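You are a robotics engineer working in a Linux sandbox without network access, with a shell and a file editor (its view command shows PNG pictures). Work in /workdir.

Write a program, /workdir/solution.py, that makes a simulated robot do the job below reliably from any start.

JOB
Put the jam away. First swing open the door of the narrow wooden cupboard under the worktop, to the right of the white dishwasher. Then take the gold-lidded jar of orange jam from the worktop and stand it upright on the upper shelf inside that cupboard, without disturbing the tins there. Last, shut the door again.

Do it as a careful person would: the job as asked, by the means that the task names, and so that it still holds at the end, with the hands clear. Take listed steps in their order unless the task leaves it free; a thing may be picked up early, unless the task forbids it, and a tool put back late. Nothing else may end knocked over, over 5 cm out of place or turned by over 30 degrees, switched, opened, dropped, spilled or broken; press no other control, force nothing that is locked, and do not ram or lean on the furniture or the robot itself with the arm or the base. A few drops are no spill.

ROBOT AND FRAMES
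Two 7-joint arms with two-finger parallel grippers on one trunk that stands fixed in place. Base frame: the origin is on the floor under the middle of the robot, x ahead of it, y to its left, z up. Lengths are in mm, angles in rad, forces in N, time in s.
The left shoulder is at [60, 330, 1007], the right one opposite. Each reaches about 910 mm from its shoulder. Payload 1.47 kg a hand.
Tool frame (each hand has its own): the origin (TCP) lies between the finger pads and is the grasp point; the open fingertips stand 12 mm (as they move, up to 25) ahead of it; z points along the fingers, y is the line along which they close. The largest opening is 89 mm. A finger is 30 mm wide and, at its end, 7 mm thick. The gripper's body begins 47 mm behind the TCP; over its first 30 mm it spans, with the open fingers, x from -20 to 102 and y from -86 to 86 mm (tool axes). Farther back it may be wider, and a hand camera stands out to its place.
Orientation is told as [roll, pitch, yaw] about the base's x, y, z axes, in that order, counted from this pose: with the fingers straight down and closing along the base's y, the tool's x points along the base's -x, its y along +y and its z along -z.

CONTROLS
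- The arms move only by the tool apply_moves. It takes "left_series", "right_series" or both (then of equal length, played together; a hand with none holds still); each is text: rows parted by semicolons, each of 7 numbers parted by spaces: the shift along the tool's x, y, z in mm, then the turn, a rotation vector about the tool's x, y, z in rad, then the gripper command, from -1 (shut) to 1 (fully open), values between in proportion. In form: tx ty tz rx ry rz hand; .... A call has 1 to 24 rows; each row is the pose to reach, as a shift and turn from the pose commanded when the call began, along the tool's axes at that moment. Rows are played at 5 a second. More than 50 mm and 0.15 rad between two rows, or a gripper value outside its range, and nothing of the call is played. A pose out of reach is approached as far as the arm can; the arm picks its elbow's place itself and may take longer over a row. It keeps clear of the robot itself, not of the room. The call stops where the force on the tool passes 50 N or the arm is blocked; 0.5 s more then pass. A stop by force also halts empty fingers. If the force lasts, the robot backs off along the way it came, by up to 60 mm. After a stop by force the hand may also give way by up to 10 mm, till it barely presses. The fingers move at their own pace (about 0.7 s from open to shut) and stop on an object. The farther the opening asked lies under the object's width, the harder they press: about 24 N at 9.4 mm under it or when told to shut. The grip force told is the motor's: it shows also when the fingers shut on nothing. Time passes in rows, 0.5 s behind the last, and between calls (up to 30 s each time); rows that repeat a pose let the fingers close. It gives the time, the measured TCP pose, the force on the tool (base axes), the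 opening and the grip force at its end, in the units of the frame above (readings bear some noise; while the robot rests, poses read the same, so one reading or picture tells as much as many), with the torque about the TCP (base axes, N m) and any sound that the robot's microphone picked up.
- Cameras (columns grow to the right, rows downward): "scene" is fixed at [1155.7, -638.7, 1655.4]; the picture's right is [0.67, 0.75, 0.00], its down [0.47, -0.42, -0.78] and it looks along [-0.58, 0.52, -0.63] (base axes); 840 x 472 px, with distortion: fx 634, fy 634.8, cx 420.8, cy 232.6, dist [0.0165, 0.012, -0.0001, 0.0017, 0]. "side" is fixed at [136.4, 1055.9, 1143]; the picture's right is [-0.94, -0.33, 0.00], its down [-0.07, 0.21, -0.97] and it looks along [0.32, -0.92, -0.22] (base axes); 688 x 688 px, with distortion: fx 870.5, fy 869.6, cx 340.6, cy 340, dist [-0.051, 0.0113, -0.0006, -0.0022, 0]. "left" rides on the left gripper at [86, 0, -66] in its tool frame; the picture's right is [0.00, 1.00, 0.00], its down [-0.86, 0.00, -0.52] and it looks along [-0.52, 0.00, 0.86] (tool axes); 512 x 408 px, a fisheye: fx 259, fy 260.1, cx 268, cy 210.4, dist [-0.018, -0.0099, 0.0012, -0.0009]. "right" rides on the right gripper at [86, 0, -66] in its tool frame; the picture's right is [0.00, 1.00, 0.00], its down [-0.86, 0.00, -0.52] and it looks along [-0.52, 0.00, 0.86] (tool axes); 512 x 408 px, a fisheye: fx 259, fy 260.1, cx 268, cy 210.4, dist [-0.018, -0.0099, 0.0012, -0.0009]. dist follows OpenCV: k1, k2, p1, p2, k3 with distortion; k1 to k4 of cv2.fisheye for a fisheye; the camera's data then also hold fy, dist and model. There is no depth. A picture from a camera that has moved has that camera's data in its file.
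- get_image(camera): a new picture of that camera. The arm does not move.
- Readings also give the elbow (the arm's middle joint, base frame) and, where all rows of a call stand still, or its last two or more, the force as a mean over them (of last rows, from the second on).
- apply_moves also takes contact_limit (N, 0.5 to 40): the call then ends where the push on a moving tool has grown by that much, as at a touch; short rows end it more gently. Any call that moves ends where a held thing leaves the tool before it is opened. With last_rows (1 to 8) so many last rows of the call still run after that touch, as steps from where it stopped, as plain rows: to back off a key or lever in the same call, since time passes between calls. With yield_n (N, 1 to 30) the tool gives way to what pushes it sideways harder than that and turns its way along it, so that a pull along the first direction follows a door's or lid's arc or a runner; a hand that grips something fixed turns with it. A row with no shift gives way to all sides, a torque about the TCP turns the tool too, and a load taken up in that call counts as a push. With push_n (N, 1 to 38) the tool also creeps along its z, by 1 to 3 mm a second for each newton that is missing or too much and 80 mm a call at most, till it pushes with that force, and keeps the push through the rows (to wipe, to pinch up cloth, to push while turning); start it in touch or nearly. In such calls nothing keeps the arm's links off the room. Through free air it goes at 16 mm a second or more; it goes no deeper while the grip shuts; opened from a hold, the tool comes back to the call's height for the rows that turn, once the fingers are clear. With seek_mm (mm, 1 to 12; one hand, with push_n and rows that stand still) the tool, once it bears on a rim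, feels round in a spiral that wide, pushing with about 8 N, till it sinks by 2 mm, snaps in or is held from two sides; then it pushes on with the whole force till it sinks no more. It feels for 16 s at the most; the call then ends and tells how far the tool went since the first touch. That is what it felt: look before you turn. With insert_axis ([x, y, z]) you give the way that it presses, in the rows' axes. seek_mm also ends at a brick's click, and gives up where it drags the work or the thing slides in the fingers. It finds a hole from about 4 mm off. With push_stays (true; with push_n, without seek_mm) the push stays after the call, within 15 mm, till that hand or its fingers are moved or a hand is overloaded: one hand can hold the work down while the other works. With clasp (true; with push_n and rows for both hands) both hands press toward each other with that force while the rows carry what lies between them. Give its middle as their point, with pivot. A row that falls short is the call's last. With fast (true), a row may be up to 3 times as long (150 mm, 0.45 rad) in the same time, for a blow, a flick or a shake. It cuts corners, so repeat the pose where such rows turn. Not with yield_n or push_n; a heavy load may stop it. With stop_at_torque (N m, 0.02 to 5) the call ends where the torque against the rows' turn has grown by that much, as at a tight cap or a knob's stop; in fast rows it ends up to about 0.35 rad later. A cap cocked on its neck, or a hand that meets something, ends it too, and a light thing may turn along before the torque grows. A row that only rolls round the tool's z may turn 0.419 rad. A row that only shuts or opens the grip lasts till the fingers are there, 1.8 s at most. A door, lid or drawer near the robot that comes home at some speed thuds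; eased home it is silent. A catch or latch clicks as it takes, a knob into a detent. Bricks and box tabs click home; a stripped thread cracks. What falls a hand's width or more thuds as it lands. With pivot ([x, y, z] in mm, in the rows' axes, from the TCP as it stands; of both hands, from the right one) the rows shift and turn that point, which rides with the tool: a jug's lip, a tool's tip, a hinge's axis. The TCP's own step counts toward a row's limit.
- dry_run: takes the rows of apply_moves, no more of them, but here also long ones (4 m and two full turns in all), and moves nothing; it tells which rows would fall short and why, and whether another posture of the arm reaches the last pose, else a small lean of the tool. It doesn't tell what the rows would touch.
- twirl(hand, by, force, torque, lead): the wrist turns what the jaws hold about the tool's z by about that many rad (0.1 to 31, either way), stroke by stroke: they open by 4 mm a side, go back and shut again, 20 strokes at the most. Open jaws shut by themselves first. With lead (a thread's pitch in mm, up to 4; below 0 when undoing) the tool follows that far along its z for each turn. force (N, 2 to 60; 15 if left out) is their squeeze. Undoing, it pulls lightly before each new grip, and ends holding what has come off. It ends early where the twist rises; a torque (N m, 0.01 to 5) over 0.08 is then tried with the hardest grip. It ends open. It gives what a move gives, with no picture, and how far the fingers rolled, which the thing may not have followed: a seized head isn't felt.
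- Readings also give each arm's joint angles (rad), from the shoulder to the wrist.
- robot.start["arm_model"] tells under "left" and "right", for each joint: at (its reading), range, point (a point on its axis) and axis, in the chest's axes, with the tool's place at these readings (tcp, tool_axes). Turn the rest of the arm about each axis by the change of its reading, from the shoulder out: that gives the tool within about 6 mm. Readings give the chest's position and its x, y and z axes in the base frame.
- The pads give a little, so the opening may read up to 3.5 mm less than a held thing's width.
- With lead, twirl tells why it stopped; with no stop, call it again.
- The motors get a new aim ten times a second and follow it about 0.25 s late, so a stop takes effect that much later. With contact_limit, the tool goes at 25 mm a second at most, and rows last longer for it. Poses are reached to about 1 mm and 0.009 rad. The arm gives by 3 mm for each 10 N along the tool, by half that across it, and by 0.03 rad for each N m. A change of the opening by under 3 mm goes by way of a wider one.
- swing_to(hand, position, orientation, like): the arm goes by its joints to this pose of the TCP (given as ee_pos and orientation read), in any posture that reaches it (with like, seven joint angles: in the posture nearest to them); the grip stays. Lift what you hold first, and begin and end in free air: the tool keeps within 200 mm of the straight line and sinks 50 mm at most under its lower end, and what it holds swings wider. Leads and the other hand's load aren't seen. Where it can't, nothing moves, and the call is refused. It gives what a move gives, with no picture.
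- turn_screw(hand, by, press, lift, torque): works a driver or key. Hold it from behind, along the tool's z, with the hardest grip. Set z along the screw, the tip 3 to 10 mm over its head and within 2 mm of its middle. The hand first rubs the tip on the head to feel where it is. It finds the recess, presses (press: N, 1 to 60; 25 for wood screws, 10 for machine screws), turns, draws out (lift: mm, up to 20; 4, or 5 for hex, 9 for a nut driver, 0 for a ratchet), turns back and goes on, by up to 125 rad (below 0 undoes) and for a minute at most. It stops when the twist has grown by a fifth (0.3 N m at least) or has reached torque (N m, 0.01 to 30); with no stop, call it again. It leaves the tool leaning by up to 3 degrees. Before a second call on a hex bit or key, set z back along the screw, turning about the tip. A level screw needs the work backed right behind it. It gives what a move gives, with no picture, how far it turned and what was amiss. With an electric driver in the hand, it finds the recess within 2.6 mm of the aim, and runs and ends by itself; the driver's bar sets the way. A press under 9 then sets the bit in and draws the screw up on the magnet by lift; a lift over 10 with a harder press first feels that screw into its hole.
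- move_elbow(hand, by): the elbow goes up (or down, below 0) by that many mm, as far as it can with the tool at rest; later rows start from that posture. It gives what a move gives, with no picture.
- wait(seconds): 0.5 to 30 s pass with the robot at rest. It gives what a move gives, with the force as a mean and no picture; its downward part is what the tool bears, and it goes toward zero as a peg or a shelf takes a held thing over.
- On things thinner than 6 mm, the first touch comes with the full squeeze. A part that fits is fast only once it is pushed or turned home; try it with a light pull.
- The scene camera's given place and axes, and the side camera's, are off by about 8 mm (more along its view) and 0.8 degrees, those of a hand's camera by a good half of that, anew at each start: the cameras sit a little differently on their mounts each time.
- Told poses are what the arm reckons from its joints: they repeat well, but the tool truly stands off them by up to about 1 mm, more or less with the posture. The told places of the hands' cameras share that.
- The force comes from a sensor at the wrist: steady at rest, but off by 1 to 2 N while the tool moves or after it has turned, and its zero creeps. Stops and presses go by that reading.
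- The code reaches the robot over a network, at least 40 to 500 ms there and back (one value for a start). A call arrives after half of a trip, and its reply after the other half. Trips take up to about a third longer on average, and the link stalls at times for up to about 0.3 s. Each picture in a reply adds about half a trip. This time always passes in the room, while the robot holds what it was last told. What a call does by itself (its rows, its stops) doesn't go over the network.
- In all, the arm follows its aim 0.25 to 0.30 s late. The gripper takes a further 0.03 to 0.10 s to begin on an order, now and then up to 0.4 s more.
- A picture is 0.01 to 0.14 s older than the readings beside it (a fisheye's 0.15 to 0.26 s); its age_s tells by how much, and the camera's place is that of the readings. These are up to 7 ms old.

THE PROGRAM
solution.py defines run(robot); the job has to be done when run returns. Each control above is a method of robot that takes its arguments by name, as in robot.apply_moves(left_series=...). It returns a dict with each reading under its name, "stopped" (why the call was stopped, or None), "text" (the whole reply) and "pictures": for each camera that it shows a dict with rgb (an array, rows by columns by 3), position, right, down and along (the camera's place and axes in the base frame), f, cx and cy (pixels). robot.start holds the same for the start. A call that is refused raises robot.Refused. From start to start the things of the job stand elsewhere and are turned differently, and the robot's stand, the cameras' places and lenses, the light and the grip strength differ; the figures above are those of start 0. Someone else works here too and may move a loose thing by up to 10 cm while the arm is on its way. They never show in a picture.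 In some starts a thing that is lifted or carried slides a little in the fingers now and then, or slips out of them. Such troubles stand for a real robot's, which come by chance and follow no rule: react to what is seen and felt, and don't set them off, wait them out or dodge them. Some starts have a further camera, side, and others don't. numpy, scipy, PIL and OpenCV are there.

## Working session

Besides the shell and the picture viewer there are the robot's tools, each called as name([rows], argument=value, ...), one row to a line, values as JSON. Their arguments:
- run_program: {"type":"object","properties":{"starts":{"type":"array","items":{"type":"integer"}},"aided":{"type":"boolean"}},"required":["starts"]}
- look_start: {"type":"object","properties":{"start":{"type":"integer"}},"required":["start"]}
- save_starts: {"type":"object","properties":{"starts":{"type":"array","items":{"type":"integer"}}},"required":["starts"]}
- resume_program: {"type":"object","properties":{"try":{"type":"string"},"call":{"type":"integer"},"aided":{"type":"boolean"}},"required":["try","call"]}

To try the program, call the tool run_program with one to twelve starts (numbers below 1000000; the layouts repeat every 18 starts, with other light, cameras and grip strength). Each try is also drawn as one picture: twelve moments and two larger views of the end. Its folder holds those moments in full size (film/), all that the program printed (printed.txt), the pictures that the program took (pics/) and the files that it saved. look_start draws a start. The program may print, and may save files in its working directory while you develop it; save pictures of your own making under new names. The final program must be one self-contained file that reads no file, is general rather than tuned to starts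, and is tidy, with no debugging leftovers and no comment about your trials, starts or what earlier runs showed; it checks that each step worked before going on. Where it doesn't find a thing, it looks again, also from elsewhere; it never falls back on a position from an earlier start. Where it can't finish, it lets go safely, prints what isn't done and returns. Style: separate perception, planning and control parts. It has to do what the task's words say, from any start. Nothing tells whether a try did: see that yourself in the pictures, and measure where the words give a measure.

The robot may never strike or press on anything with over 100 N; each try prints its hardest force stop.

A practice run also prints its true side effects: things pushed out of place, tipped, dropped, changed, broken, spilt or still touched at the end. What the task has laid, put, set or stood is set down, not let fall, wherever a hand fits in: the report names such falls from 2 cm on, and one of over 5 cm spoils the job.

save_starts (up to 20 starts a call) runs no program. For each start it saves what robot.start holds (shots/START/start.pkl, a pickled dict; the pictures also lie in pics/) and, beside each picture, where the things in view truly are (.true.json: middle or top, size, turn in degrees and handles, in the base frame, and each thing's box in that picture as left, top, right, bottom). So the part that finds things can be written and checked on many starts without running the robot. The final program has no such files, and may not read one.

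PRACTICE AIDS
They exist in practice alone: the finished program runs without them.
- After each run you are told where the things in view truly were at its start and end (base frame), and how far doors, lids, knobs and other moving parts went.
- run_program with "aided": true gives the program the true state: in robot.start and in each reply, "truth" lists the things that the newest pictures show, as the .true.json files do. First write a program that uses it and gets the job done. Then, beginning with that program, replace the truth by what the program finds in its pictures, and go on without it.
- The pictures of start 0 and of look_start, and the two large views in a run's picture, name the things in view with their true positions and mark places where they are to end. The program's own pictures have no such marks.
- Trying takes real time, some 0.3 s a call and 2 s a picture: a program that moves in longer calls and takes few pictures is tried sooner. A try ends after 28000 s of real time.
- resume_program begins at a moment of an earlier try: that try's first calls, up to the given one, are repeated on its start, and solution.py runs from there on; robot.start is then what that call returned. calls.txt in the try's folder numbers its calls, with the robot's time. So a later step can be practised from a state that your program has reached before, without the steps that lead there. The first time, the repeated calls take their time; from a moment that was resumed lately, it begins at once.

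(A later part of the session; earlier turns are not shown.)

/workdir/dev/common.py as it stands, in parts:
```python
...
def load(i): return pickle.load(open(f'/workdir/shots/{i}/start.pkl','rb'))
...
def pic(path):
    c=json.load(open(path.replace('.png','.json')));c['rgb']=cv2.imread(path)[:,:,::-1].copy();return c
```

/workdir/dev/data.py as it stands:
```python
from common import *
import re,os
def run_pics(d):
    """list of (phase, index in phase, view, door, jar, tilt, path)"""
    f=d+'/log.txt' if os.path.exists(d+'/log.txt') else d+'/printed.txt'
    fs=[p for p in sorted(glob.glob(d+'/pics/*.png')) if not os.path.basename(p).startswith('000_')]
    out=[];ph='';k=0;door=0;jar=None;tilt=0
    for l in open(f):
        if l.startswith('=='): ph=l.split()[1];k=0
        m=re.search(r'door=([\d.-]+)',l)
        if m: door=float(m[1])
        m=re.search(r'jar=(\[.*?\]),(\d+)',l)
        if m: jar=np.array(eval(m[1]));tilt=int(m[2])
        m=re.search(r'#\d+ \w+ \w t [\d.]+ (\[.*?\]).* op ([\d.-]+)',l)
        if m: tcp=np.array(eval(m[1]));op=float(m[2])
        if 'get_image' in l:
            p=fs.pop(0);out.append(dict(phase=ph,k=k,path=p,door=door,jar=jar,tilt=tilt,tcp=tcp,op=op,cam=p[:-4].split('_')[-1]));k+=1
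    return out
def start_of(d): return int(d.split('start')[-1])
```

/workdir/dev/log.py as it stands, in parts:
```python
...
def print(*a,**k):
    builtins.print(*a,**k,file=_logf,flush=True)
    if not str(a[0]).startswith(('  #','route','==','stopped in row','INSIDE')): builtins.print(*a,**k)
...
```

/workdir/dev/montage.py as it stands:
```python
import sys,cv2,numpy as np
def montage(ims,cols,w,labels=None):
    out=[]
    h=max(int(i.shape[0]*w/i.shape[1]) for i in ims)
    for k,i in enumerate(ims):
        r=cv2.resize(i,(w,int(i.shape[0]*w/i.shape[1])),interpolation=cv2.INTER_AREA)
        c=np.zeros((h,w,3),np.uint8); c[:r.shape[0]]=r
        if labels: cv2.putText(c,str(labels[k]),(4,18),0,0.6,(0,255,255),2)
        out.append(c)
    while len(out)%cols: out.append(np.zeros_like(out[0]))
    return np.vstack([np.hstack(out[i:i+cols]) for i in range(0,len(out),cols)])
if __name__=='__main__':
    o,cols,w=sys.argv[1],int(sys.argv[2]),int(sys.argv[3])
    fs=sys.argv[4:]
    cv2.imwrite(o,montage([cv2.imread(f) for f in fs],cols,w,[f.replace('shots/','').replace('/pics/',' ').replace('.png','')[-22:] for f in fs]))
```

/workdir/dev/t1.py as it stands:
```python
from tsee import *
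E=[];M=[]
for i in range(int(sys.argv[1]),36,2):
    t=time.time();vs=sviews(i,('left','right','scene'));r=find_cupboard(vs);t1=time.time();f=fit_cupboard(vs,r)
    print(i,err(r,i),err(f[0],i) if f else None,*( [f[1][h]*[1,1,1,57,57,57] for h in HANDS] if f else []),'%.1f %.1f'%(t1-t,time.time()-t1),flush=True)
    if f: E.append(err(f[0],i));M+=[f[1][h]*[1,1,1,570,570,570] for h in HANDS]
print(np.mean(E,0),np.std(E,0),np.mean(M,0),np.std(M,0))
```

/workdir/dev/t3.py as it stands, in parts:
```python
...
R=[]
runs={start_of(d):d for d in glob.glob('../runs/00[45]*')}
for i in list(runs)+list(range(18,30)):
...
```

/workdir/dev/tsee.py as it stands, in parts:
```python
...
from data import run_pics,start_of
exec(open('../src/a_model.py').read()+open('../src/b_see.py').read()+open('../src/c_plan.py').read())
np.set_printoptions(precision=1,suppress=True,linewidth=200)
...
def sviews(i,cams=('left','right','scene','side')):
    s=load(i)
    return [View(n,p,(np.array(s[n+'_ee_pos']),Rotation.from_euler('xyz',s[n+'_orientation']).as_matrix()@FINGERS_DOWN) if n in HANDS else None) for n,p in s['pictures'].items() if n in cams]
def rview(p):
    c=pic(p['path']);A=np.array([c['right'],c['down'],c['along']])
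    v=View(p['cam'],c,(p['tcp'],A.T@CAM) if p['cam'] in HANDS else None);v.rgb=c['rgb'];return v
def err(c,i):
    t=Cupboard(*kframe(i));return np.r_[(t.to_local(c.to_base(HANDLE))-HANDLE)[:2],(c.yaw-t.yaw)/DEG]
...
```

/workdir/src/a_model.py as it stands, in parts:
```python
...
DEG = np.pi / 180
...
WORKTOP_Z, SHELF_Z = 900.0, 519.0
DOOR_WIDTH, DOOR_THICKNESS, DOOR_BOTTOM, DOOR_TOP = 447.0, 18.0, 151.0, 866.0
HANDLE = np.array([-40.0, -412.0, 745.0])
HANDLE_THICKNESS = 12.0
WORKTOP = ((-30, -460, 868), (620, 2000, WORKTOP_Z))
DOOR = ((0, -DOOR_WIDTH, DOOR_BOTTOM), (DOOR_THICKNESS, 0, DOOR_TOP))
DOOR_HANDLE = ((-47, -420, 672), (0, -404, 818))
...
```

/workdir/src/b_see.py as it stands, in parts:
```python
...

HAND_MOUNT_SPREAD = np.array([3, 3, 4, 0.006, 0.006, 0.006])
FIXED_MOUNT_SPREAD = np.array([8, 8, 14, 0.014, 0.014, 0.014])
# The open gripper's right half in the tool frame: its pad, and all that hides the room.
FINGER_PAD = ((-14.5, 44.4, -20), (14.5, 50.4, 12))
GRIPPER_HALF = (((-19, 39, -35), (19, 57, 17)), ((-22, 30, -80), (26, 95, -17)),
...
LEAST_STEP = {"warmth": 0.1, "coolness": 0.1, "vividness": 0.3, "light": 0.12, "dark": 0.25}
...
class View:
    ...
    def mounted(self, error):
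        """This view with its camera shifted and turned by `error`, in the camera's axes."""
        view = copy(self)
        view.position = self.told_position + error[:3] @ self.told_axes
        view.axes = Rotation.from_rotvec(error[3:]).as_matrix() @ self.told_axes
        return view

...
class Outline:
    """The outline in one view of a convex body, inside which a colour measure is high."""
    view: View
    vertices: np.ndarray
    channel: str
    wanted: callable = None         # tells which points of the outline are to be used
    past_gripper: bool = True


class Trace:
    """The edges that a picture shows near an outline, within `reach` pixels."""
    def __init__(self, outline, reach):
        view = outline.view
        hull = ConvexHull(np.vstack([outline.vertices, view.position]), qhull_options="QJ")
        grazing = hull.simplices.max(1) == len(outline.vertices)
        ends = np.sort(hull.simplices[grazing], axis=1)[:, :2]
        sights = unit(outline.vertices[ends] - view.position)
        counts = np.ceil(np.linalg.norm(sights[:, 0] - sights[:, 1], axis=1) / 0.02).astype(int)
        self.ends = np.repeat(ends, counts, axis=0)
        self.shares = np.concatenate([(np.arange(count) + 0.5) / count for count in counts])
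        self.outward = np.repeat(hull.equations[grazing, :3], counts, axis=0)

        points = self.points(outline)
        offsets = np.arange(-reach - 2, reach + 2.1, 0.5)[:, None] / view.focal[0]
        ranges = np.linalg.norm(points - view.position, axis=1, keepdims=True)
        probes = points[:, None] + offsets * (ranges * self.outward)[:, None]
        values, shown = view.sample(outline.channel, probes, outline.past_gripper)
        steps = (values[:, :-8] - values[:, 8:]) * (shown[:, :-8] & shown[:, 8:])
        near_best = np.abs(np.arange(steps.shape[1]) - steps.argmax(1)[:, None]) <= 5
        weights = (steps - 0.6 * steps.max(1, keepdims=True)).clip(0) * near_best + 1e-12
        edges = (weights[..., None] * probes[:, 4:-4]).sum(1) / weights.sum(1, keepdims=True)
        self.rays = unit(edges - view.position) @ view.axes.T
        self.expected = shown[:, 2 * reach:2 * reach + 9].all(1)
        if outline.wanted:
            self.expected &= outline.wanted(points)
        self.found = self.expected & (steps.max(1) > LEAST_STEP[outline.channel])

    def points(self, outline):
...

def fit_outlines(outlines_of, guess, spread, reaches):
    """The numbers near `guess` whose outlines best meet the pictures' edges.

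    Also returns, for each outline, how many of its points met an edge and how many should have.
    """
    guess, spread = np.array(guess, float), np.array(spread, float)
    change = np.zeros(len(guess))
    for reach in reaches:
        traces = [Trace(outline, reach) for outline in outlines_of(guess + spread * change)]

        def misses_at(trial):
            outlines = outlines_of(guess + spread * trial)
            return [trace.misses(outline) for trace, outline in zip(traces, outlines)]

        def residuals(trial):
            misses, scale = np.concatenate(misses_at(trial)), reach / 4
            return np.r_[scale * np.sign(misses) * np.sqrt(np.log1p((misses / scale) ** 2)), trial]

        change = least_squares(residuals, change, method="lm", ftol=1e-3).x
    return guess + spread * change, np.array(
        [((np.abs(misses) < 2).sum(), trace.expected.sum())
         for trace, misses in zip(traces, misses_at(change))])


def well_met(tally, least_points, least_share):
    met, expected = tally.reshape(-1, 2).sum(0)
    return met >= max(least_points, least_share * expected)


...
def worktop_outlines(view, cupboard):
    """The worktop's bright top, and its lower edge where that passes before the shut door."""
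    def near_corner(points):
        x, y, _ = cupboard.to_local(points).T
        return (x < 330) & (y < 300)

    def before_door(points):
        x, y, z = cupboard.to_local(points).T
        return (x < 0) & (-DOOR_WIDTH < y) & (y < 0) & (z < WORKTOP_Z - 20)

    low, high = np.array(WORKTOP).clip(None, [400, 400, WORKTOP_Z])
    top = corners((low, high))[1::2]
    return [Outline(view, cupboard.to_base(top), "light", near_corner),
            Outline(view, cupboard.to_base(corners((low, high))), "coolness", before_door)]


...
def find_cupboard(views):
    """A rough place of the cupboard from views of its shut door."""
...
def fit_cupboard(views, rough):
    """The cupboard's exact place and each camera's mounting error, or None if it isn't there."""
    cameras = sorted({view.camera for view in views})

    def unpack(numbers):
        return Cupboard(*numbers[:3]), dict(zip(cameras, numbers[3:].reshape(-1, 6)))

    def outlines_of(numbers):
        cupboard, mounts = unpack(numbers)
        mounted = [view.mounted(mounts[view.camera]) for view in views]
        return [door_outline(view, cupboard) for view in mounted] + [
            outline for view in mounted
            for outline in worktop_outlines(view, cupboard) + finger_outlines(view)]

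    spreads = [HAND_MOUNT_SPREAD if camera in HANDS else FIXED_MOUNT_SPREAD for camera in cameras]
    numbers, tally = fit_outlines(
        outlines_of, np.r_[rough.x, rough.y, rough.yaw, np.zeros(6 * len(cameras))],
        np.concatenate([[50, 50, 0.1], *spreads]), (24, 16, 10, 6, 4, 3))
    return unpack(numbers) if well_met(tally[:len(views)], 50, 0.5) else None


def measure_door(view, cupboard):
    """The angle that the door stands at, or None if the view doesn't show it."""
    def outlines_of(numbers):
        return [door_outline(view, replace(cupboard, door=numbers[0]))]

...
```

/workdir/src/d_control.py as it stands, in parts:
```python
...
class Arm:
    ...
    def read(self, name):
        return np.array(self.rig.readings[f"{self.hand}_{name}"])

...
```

View /workdir/dev/o.png

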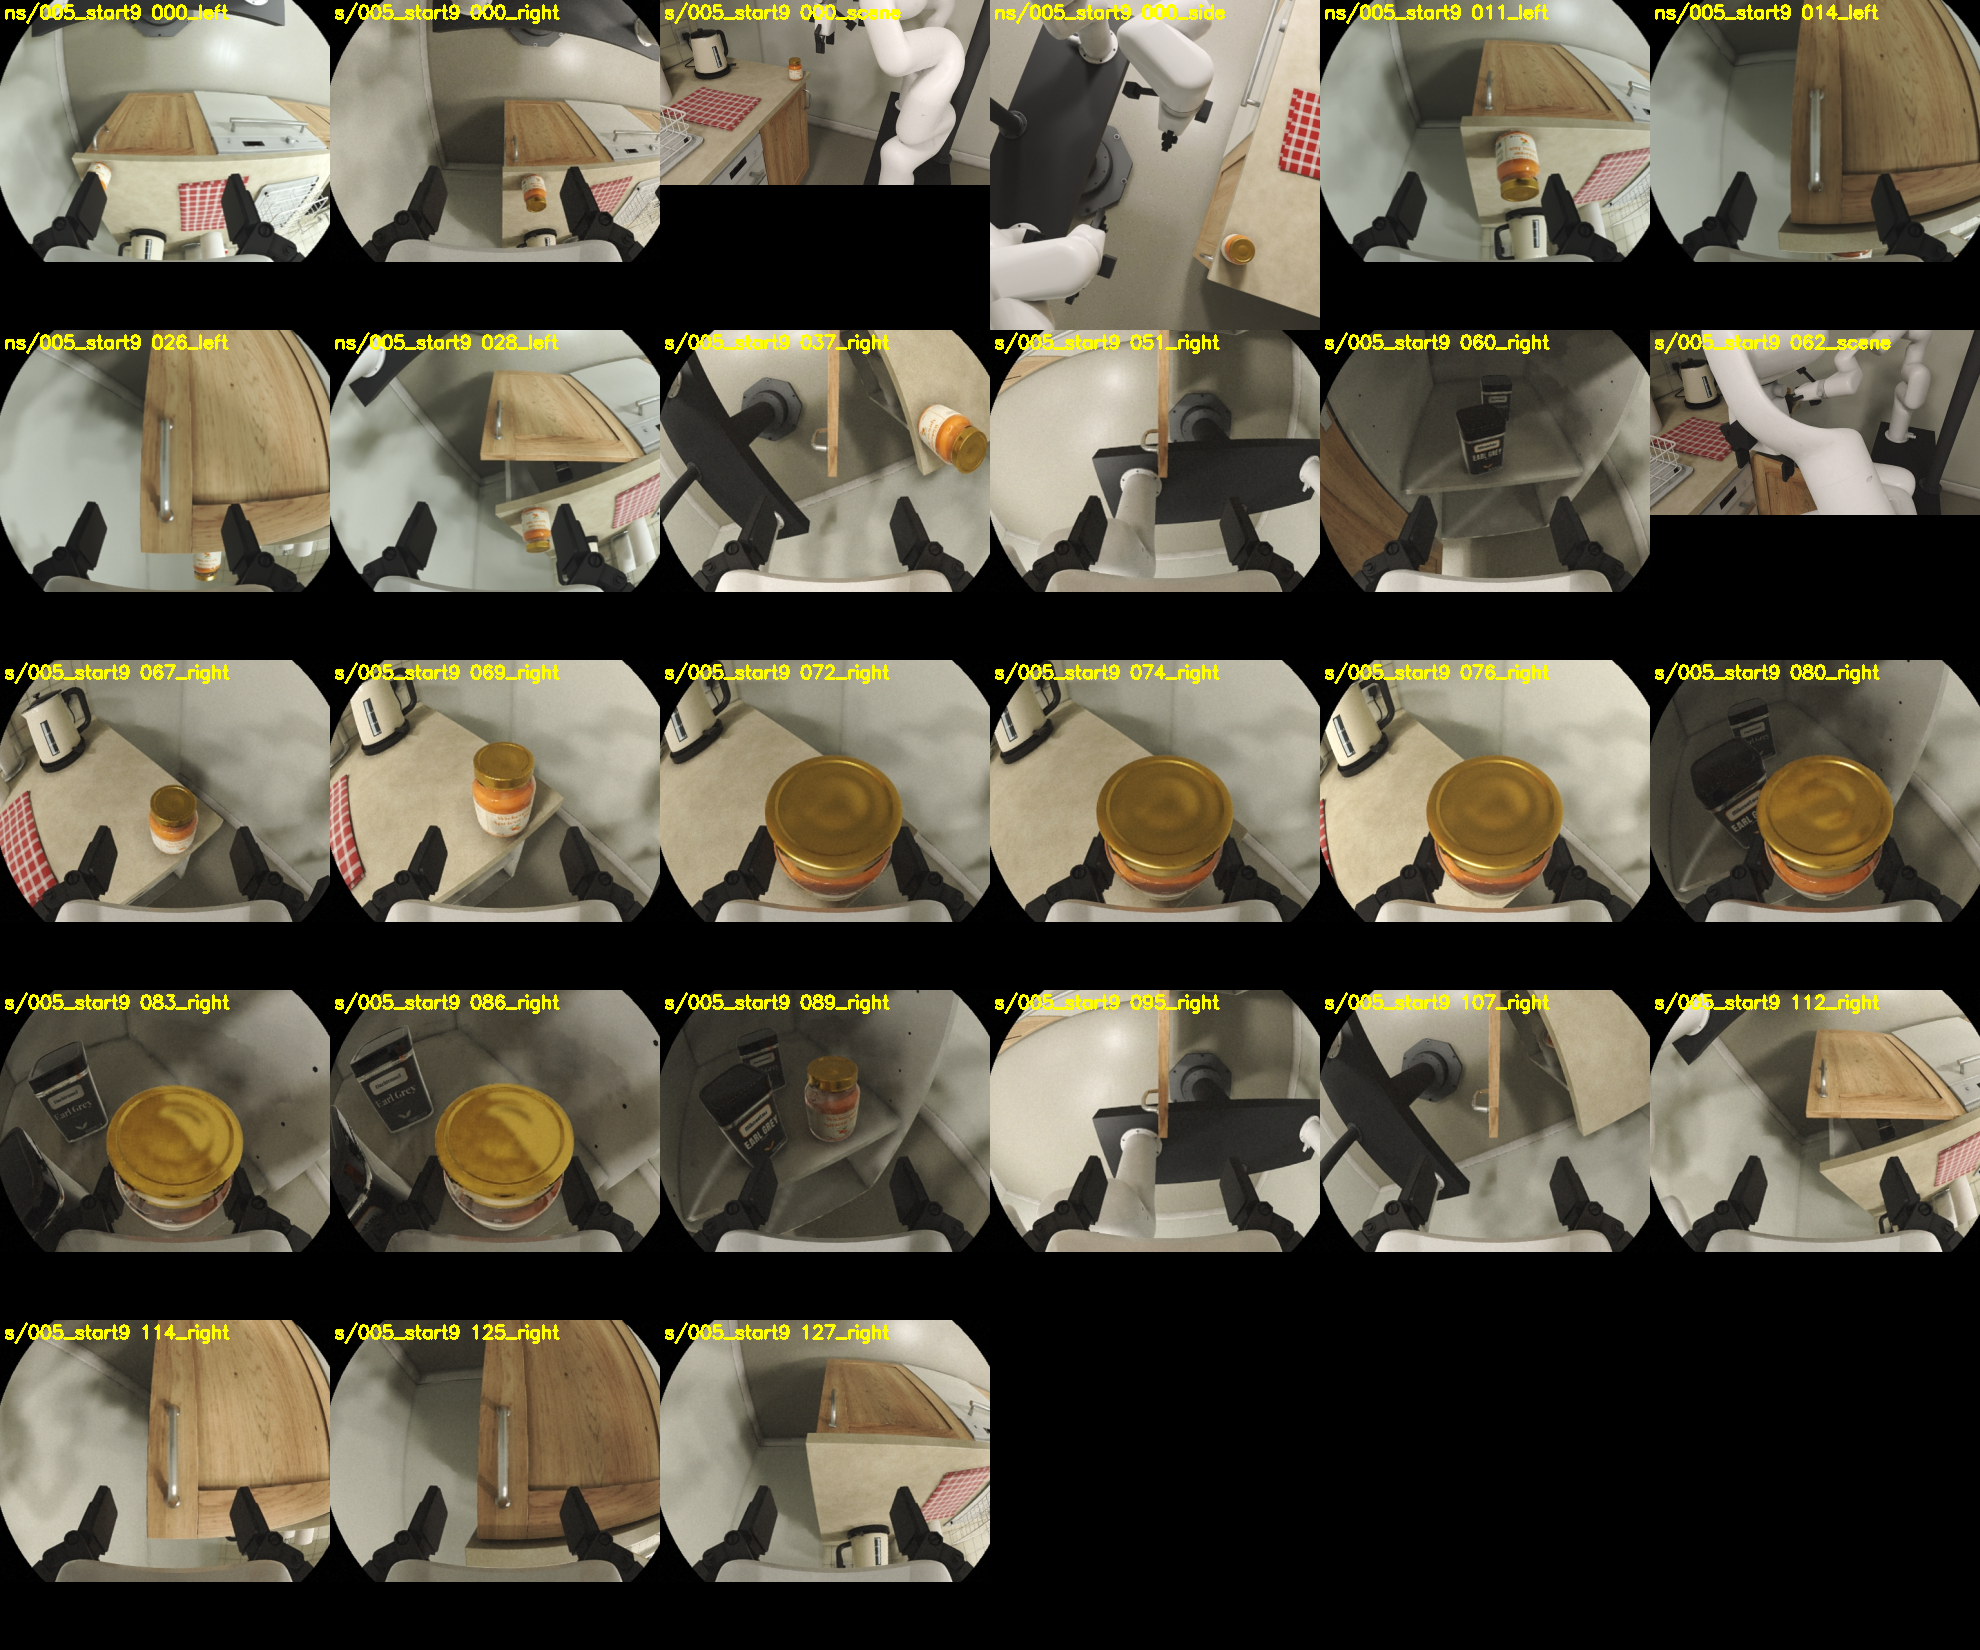

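```bash
cd /workdir && python3 - <<'E'
import re
a=open('src/a_model.py').read()
a=a.replace("WORKTOP = ((-30, -460, 868), (620, 2000, WORKTOP_Z))","WORKTOP = ((-25, -460, 871), (620, 2000, WORKTOP_Z))")
a=a.replace("447.0, 18.0, 151.0, 866.0","446.5, 18.0, 157.0, 866.0")
a=a.replace("DOOR = ((0, -DOOR_WIDTH, DOOR_BOTTOM), (DOOR_THICKNESS, 0, DOOR_TOP))","DOOR = ((0, -DOOR_WIDTH, DOOR_BOTTOM), (DOOR_THICKNESS, 2, DOOR_TOP))")
open('src/a_model.py','w').write(a)
b=open('src/b_see.py').read()
b=b.replace("FINGER_PAD = ((-14.5, 44.4, -20), (14.5, 50.4, 12))","FINGER_PAD = ((-14.5, 44.4, -20), (14.5, 51.7, 11))")
old=b[b.index("def fit_outlines"):b.index("def well_met")]
new='''def fit_outlines(outlines_of, guess, spread, reaches):
    """The numbers near `guess` whose outlines best meet the pictures' edges.

    Also returns, for each outline, how many of its points met an edge and how many should have.
    """
    guess, spread = np.array(guess, float), np.array(spread, float)
    change = np.zeros(len(guess))
    for reach in reaches:
        traces = [Trace(outline, reach) for outline in outlines_of(guess + spread * change)]

        def misses_at(trial):
            outlines = outlines_of(guess + spread * trial)
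            return [trace.misses(outline) for trace, outline in zip(traces, outlines)]

        def residuals(trial):
            misses, scale = np.concatenate(misses_at(trial)), reach / 4
            return np.r_[scale * np.sign(misses) * np.sqrt(np.log1p((misses / scale) ** 2)), trial]

        change = least_squares(residuals, change, method="lm", ftol=1e-3).x
    return guess + spread * change, np.array(
        [((np.abs(misses) < 2).sum(), trace.expected.sum())
         for trace, misses in zip(traces, misses_at(change))])


'''
b=b.replace("""    past_gripper: bool = True

""","""    past_gripper: bool = True
    reach: float = np.inf           # it is left out of wider searches, which could mislead it

""",1)
b=b.replace("""        self.found = self.expected & (steps.max(1) > LEAST_STEP[outline.channel])
""","""        self.found = (self.expected & (steps.max(1) > LEAST_STEP[outline.channel])
                      & (reach <= outline.reach))
""")
b=b.replace('"light", near_corner),','"light", near_corner, reach=5),').replace('"coolness", before_door)]','"coolness", before_door)]')
b=b.replace("(24, 16, 10, 6, 4, 3)","(24, 16, 10, 6, 5, 3)")
open('src/b_see.py','w').write(b)
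E
cd dev; export OMP_NUM_THREADS=1; (python3 t1.py 0 > a.txt &  python3 t1.py 1 > b.txt; wait); cat a.txt b.txt
```

```text
0 [ 17.6 -14.4   6.3] [-4.3 -0.5 -0.2] [ 0.4  3.2  5.5 -0.3 -0.1 -0.1] [-0.7  0.4  8.3  0.4 -0.   0.3] 1.7 1.4
2 [-16.5  -6.5  -1.3] [-1.3 -0.3  0.1] [4.3 1.8 2.3 0.1 0.1 0.2] [-3.2 -5.7 -4.9  0.1  0.  -0.1] 1.6 1.4
4 [-5.4 20.6 -5. ] [-0.5  1.9  0.1] [-5.2  2.1 -0.7 -0.  -0.5 -0.6] [ 2.4  2.4 -7.1 -0.5 -0.4  0.1] 1.5 1.0
6 [ 36.1 -31.9   5. ] [-1.6  0.2  0.2] [-2.5 -3.  -0.3  0.1 -0.2 -0.1] [ 4.3 -2.  -0.4  0.2  0.1  0. ] 1.5 1.2
8 [-1.  -0.7 -2.5] [-0.9  1.7  0.1] [-0.4  0.8  1.   0.2  0.2  0.4] [ 3.2 -2.7  1.6 -0.4 -0.4  0.1] 1.4 1.1
10 [16.1 -6.9  5. ] [-2.2  0.8  0.1] [-3.3  2.4  2.   0.5  0.1  0. ] [-1.9 -0.7 -9.4 -0.3  0.  -0.1] 1.5 1.0
12 [28.4 -4.   1.2] [-2.7 -1.2  0. ] [ 4.  -1.1 -2.5  0.3 -0.7  0. ] [-0.2  3.8  4.6 -0.3 -0.1  0.3] 1.5 1.1
14 [10.8 -8.2 -1.2] [-1.3  0.8  0.2] [-2.  -0.3 -2.7  0.2 -0.4 -0.3] [-2.5 -2.2  1.4 -0.5 -0.6 -0. ] 1.5 1.1
16 [-11.5   1.   -1.2] [-4.1  1.2  0.4] [-1.7 -0.  -3.4 -0.1  0.  -0.2] [-1.1  0.6 -5.8 -0.1  0.3 -0.5] 1.1 0.9
18 [  8.5 -11.5  -1.2] [-2.1 -0.9  0.1] [-2.1  5.2 -2.9  0.7  0.2 -0.1] [-1.1 -2.8 -4.5  0.2  0.1  0.1] 1.2 1.0
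20 [-10.4  17.1  -2.5] [-1.7 -3.   0.1] [ 3.3 -1.   2.5  0.3 -0.2 -0.1] [-0.4 -1.2  1.7 -0.2 -0.2 -0.2] 1.4 1.4
22 [25.1 -0.4 -0. ] [-1.1 -0.4  0.1] [ 4.7 -1.6 -0.5  0.2  0.3  0.5] [ 0.5 -3.1  0.6 -0.3 -0.8  0.2] 1.0 1.0
24 [ 1.7 27.6 -5. ] [-1.4 -0.1  0.1] [-1.   4.5  4.2  0.4  0.3 -0.1] [-2.6 -2.4  5.8  0.  -0.2 -0.2] 1.4 1.0
26 [20.2  9.9 -2.5] [-0.4 -0.5  0.1] [-0.9 -0.5  2.2  0.1 -0.  -0.2] [-0.2  4.7  2.6  0.1  0.2 -0.3] 1.1 1.0
28 [13.   8.6  2.5] [-3.  -0.1 -0. ] [ -1.2   0.6 -10.    0.1  -0.1  -0.5] [-0.3 -3.1 -3.7  0.1 -0.3  0.2] 1.2 0.9
30 [ 17.8 -25.2   1.2] [-0.6  0.2  0.3] [-0.6 -4.9 -1.3  0.3 -0.2  0.1] [-1.3  4.2  1.8 -0.  -0.7  0. ] 1.1 1.0
32 [-12.4  10.2  -3.8] [-0.8  0.6  0.1] [-1.8 -0.3 -4.6  0.  -0.4  0.2] [  1.4   2.2 -13.9  -0.   -0.2  -0.3] 1.3 1.1
34 [ 23.  -16.4   2.5] [-3.4  0.1  0.1] [-1.   2.8 -0.9  0.4 -0.2 -0.2] [ 2.8 -1.9  4.1 -0.2  0.1  0.1] 1.3 0.9
[-1.9  0.   0.1] [1.2 1.1 0.1] [-0.2  0.  -0.8  0.5 -1.3 -0.4] [2.4 2.7 4.7 2.7 3.  2.4]
1 [ 27.  -31.7   3.7] [-1.7 -0.7 -0. ] [ 2.8  0.5 -7.5  0.4 -0.1  0.1] [-2.7  3.  -4.8 -0.3 -0.3  0.1] 1.3 0.8
3 [ 3.1 17.5 -3.8] [-2.8 -0.8  0.1] [ 1.1  2.4 -3.8  0.4 -0.  -0.1] [ 0.1 -5.  -6.7 -0.1  0.5  0.5] 1.0 0.8
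5 [  3.9 -21.6  -0. ] [-1.5 -4.6  0. ] [ 1.1  1.6 -1.2  0.1  0.3  0.3] [ 0.7 -1.6 -1.9  0.   0.   0.1] 1.0 0.8
7 [19.4 -3.2 -0. ] [-0.8  0.3  0.3] [-7.6 -2.8 -1.9 -0.   0.   0.2] [ 3.7  0.1 -0.6  0.  -0.2  0.2] 1.4 1.0
9 [-2.9 -6.4 -2.5] [-1.9 -2.1 -0.1] [ 7.  -3.3 -0.5 -0.4 -0.2  0.2] [ 0.3  0.4 -2.2  0.   0.2  0.2] 1.7 1.0
11 [-16.5  16.   -1.3] [-2.1  0.1  0.1] [ 2.3 -0.8  0.8 -0.  -0.   0.1] [ 1.7 -2.9  4.2 -0.4  0.2  0.2] 1.1 1.2
13 [12.5  7.5  0. ] [-6.3 -1.7  0.1] [-2.9  1.3 -2.9  0.1 -0.3 -0.4] [ 2.9  5.6  2.5 -0.6 -0.  -0.1] 1.1 0.9
15 [18.   6.7 -0. ] [-0.3 -0.8  0.1] [-3.7 -2.4  0.3 -0.   0.2 -0.4] [ 0.7  6.2 -0.1 -0.1 -0.7 -0. ] 1.0 1.1
17 [-17.7 -12.8  -3.8] [-0.7 -0.2  0. ] [ 3.8 -4.1 11.3  0.3 -0.1  0.1] [-0.3 -1.  -0.1 -0.1  0.3 -0.3] 1.1 0.9
19 [ 16.5 -15.8   1.2] [-2.1 -2.6 -0.1] [-2.2 -2.   3.8  0.2 -0.3  0. ] [-1.2 -0.1 13.3  0.1 -0.3 -0.2] 1.4 1.0
21 [-11.9  18.5  -3.8] [-1.9 -0.7  0. ] [-1.8  3.2 -7.1 -0.2 -0.2  0.3] [ 5.1  1.6  4.8 -0.1  0.6  0.3] 1.2 1.1
23 [27.2 -7.   2.5] [-1.3 -1.2 -0. ] [-6.3 -1.6  7.9  0.1 -0.1  0.2] [-0.4 -0.4  3.   0.1 -0.4 -0.2] 1.2 1.0
25 [ -7.1 -40.3  -0. ] [-0.5  0.6  0.2] [ 2.1 -0.9  9.7 -0.2 -0.2 -0.1] [-3.4  5.1  7.   0.1 -0.5 -0.2] 1.2 1.0
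27 [ 9.  -8.3  1.2] [-2.8 -1.3 -0. ] [ 6.   2.7  3.4  0.  -0.1  0.3] [ 1.5  2.6  9.8  0.4  0.2 -0.1] 1.4 1.1
29 [ 3.1 18.5 -3.8] [-0.5 -1.   0. ] [-2.  -0.7  1.2 -0.2 -0.   0.4] [-1.2 -0.8 -2.2  0.1  0.3 -0.1] 1.4 1.0
31 [ 12.5 -22.5   0. ] [-5.5 -0.3  0. ] [ 4.5  2.6  1.1 -0.6 -0.  -0.2] [ 3.6 -1.5 11.6  0.3 -0.4  0.2] 1.4 1.2
33 [10.7 19.5 -2.5] [-0.9  1.3  0.1] [-1.  -2.  -5.5  0.3  0.3  0.2] [-0.1 -1.6 -7.5 -0.2 -0.2 -0.2] 1.3 1.0
35 [  3.9 -21.6  -0. ] [-0.6  1.8  0. ] [-6.4  0.   0.6 -0.2 -0.3  0.4] [-0.4  2.6 18.5 -0.3 -0.5 -0.2] 1.4 1.2
[-1.9 -0.8  0.1] [1.6 1.4 0.1] [ 0.2  0.2  1.6 -0.3 -0.6  0.5] [3.3 2.6 6.2 2.6 3.  2.3]
```

```bash
cd /workdir/dev && sed -i 's/np.array(\[3, 3, 4, 0.006/np.array([3, 3, 5, 0.006/' ../src/b_see.py && cat > t4.py <<'E'
from tsee import *
import pickle
runs={start_of(d):d for d in sorted(glob.glob('../runs/00[45]*'))}
M={}
for i,d in runs.items():
    vs=sviews(i,('left','right','scene'));c,m=fit_cupboard(vs,find_cupboard(vs));e0=err(c,i)
    ps=run_pics(d);vs+=[rview(p) for p in ps[:2]]
    c,m2=fit_cupboard(vs,c);M[i]=(tuple(c.__dict__.values()),m2)
    print(i,e0,err(c,i),ps[0]['cam'],m[ps[0]['cam']][:3],m2[ps[0]['cam']][:3])
    out=[]
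    for p in ps[2:]:
        if p['phase'] in('handle','edge'):
            v=rview(p).mounted(m2[p['cam']]);t=time.time()
            a=measure_door(v,replace(c,door=(p['door']+2)*DEG));b=measure_door(v,replace(c,door=60*DEG))
            out.append(f"{p['phase'][0]}{p['k']}:{p['door']:.0f} "+'/'.join('None' if x is None else f"{x/DEG-p['door']:+.1f}" for x in(a,b)))
    print('    ',' | '.join(out),round(time.time()-t,2))
pickle.dump(M,open('mounts.pkl','wb'))
E
OMP_NUM_THREADS=1 python3 t4.py
```

```text
1 [-1.7 -0.7 -0. ] [ 0.6 -0.2  0.1] left [ 2.8  0.5 -7.5] [ 2.8  0.2 -7.4]
     h2:27 -0.1/-0.1 | h3:27 -0.4/-0.4 | e0:27 -0.2/-0.2 | e1:95 -0.0/-0.0 | e0:95 -0.1/-0.1 | e1:27 -0.1/-0.1 | h0:27 -0.4/-0.4 | h1:27 -0.7/-0.7 | h2:0 -0.6/-0.6 | h3:0 -0.3/-0.3 1.48
10 [-2.2  0.8  0.1] [ 1.5 -0.3  0.1] right [-1.9 -0.7 -9.4] [-1.3 -1.6 -9.5]
     h2:27 +1.0/+1.0 | h3:27 -0.6/-0.6 | e0:27 +0.2/+0.2 | e1:95 -0.1/-0.1 | e0:95 -0.1/-0.1 | e1:27 +0.2/+0.2 | h0:27 -0.5/-0.5 | h1:27 +0.0/+0.0 | h2:0 -0.0/-0.0 | h3:0 +0.5/+0.5 1.28
13 [-6.3 -1.7  0.1] [0.1 0.3 0.1] right [2.9 5.6 2.5] [2.5 4.4 3. ]
     h2:27 -0.6/-0.6 | h3:27 -0.7/-0.7 | e0:27 -0.3/-0.3 | e1:95 -0.4/-0.4 | e0:95 -0.4/-0.4 | e1:27 -0.4/-0.4 | h0:27 -0.8/-0.8 | h1:27 -0.8/-0.8 | h2:0 -0.0/-0.0 | h3:0 +0.2/+0.2 1.54
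14 [-1.3  0.8  0.2] [-2.3  0.3  0. ] right [-2.5 -2.2  1.4] [-2.  -2.5  1.9]Traceback (most recent call last):
  File "/workdir/dev/t4.py", line 14, in <module>
    a=measure_door(v,replace(c,door=(p['door']+2)*DEG));b=measure_door(v,replace(c,door=60*DEG))
  File "<string>", line 395, in measure_door
  File "<string>", line 393, in support
  File "<string>", line 242, in __init__
ValueError: need at least one array to concatenate
```

```bash
cd /workdir/dev && python3 - <<'E'
b=open('../src/b_see.py').read()
b=b.replace("self.shares = np.concatenate([(np.arange(count) + 0.5) / count for count in counts])","self.shares = np.array([(step + 0.5) / count for count in counts for step in range(count)])")
open('../src/b_see.py','w').write(b)
E
OMP_NUM_THREADS=1 python3 t4.py
```

```text
1 [-1.7 -0.7 -0. ] [ 0.6 -0.2  0.1] left [ 2.8  0.5 -7.5] [ 2.8  0.2 -7.4]
     h2:27 -0.1/-0.1 | h3:27 -0.4/-0.4 | e0:27 -0.2/-0.2 | e1:95 -0.0/-0.0 | e0:95 -0.1/-0.1 | e1:27 -0.1/-0.1 | h0:27 -0.4/-0.4 | h1:27 -0.7/-0.7 | h2:0 -0.6/-0.6 | h3:0 -0.3/-0.3 0.97
10 [-2.2  0.8  0.1] [ 1.5 -0.3  0.1] right [-1.9 -0.7 -9.4] [-1.3 -1.6 -9.5]
     h2:27 +1.0/+1.0 | h3:27 -0.6/-0.6 | e0:27 +0.2/+0.2 | e1:95 -0.1/-0.1 | e0:95 -0.1/-0.1 | e1:27 +0.2/+0.2 | h0:27 -0.5/-0.5 | h1:27 +0.0/+0.0 | h2:0 -0.0/-0.0 | h3:0 +0.5/+0.5 1.51
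13 [-6.3 -1.7  0.1] [0.1 0.3 0.1] right [2.9 5.6 2.5] [2.5 4.4 3. ]
     h2:27 -0.6/-0.6 | h3:27 -0.7/-0.7 | e0:27 -0.3/-0.3 | e1:95 -0.4/-0.4 | e0:95 -0.4/-0.4 | e1:27 -0.4/-0.4 | h0:27 -0.8/-0.8 | h1:27 -0.8/-0.8 | h2:0 -0.0/-0.0 | h3:0 +0.2/+0.2 0.98
14 [-1.3  0.8  0.2] [-2.3  0.3  0. ] right [-2.5 -2.2  1.4] [-2.  -2.5  1.9]
     h2:27 -0.3/-0.3 | h3:27 -0.7/-0.7 | e0:27 -0.4/-0.4 | e1:95 -0.2/-0.2 | e0:95 -0.2/-0.2 | e1:27 -0.4/-0.4 | h0:27 -0.6/-0.6 | h1:27 -0.4/-0.4 | h2:0 -0.1/-0.1 | h3:0 +0.1/+0.1 1.1
15 [-0.3 -0.8  0.1] [-1.1  0.2  0. ] right [ 0.7  6.2 -0.1] [0.9 5.4 0.2]
     h2:27 +0.3/+0.3 | h3:27 -0.7/-0.7 | e0:27 -0.0/-0.0 | e1:95 +0.2/+0.2 | e0:95 +0.1/+0.1 | e1:27 -0.1/-0.1 | h0:27 -0.7/-0.7 | h1:27 -0.1/-0.1 | h2:0 +0.0/+0.0 | h3:0 -0.0/-0.0 1.0
4 [-0.5  1.9  0.1] [0.6 2.6 0.3] right [ 2.4  2.4 -7.1] [ 2.6  1.6 -7.6]
     h2:27 -0.1/-0.1 | h3:27 -0.6/-0.6 | e0:27 -0.2/-0.2 | e1:95 -0.1/-0.1 | e0:95 -0.0/-0.0 | e1:27 -0.1/-0.1 | h0:27 -0.4/-0.4 | h1:27 -0.2/-0.2 | h2:0 +0.0/+0.0 | h3:0 -0.5/-0.5 1.2
7 [-0.8  0.3  0.3] [ 0.7  0.8 -0. ] right [ 3.7  0.1 -0.6] [ 4.2 -0.5 -1. ]
     h2:27 -0.6/-0.6 | h3:27 -0.8/-0.9 0.94
8 [-0.9  1.7  0.1] [-1.7  1.7  0. ] right [ 3.2 -2.7  1.6] [ 2.7 -2.8  1.8]
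     h2:27 -0.1/-0.1 | h3:27 -0.8/-0.8 | e0:27 -0.3/-0.3 | e1:95 -0.4/-0.4 | e0:95 -0.2/-0.2 | e1:27 -0.3/-0.3 | h0:27 -0.5/-0.5 | h1:27 +0.2/+0.2 | h2:-0 +0.6/+0.6 | h3:-0 +0.9/+0.9 1.01
9 [-1.9 -2.1 -0.1] [-0.  -1.1  0. ] left [ 7.  -3.3 -0.5] [ 6.5 -3.1 -0.7]
     h2:27 -0.6/-0.6 | h3:27 -0.4/-0.4 | e0:27 +0.1/+0.1 | e1:95 +0.1/+0.1 | e0:95 +0.1/+0.1 | e1:27 +0.0/+0.0 | h0:27 -0.5/-0.5 | h1:27 -0.3/-0.3 | h2:0 -0.1/-0.1 | h3:0 -0.2/-0.2 1.22
```

```bash
cd /workdir/dev && cat > t5.py <<'E'
from tsee import *
runs={start_of(d):d for d in sorted(glob.glob('../runs/00[45]*'))}
ims=[];lab=[]
for i,d in runs.items():
    ps=[p for p in run_pics(d) if p['phase']=='jar']
    if not ps: continue
    for k in (0,1,3,6,8): ims.append(cv2.imread(ps[k]['path']));lab.append(f'{i} {k}')
cv2.imwrite('o.png',montage(ims,5,320,lab))
E
python3 t5.py
```

```text
(no output)
```

View /workdir/dev/o.png

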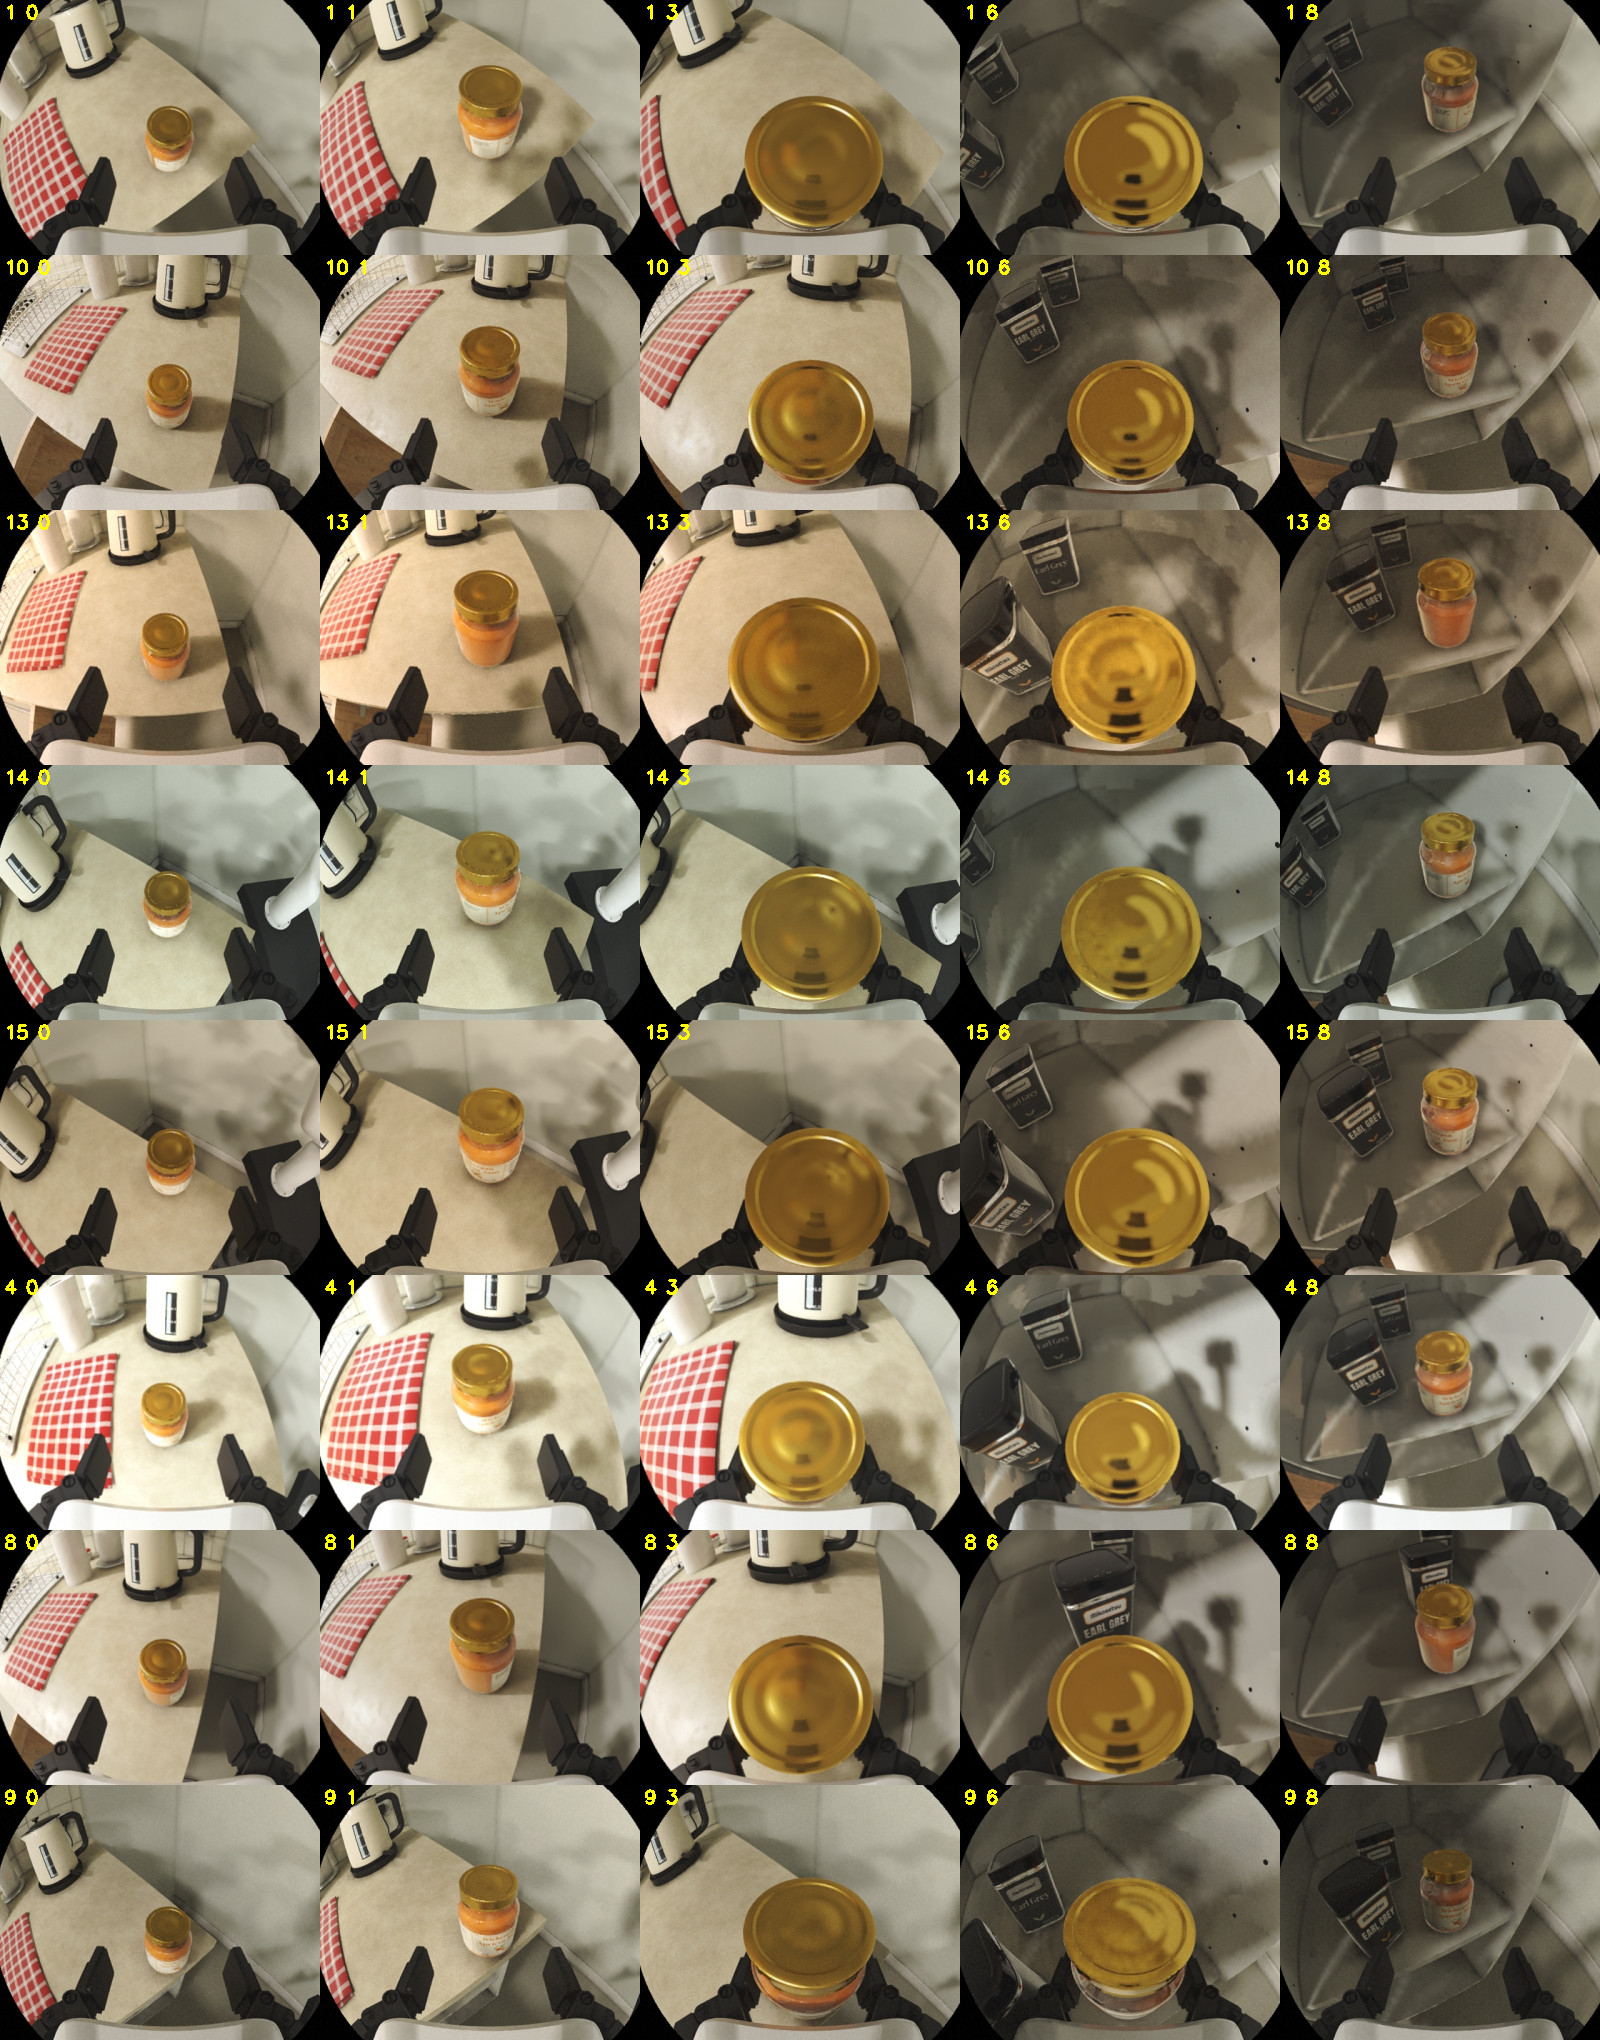

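```bash
cd /workdir/dev && cat > t6.py <<'E'
from tsee import *
runs={start_of(d):d for d in sorted(glob.glob('../runs/00[45]*'))}
ims=[];lab=[]
def gold(rgb):
    rgb=cv2.GaussianBlur(np.asarray(rgb,np.float32),(0,0),0.8)
    r,g,b=np.moveaxis(np.log(rgb+8),-1,0);lit=rgb.mean(-1)>25
    red=r-g-np.quantile((r-g)[lit],.25);yel=g-b-np.quantile((g-b)[lit],.25)
    return yel-0.8*red
def show(x): return cv2.applyColorMap(((x+.2)/1.2*255).clip(0,255).astype(np.uint8),cv2.COLORMAP_TURBO)
for i,d in runs.items():
    ps=[p for p in run_pics(d) if p['phase']=='jar']
    if not ps: continue
    s=load(i)
    for rgb in [s['pictures'][k]['rgb'] for k in('scene','left','right')]+[pic(ps[k]['path'])['rgb'] for k in (1,6,8)]:
        ims.append(show(gold(rgb)));lab.append(i)
cv2.imwrite('o.png',montage([cv2.resize(i,(320,250),interpolation=cv2.INTER_AREA) for i in ims],6,320,lab))
E
python3 t6.py
```

```text
(no output)
```

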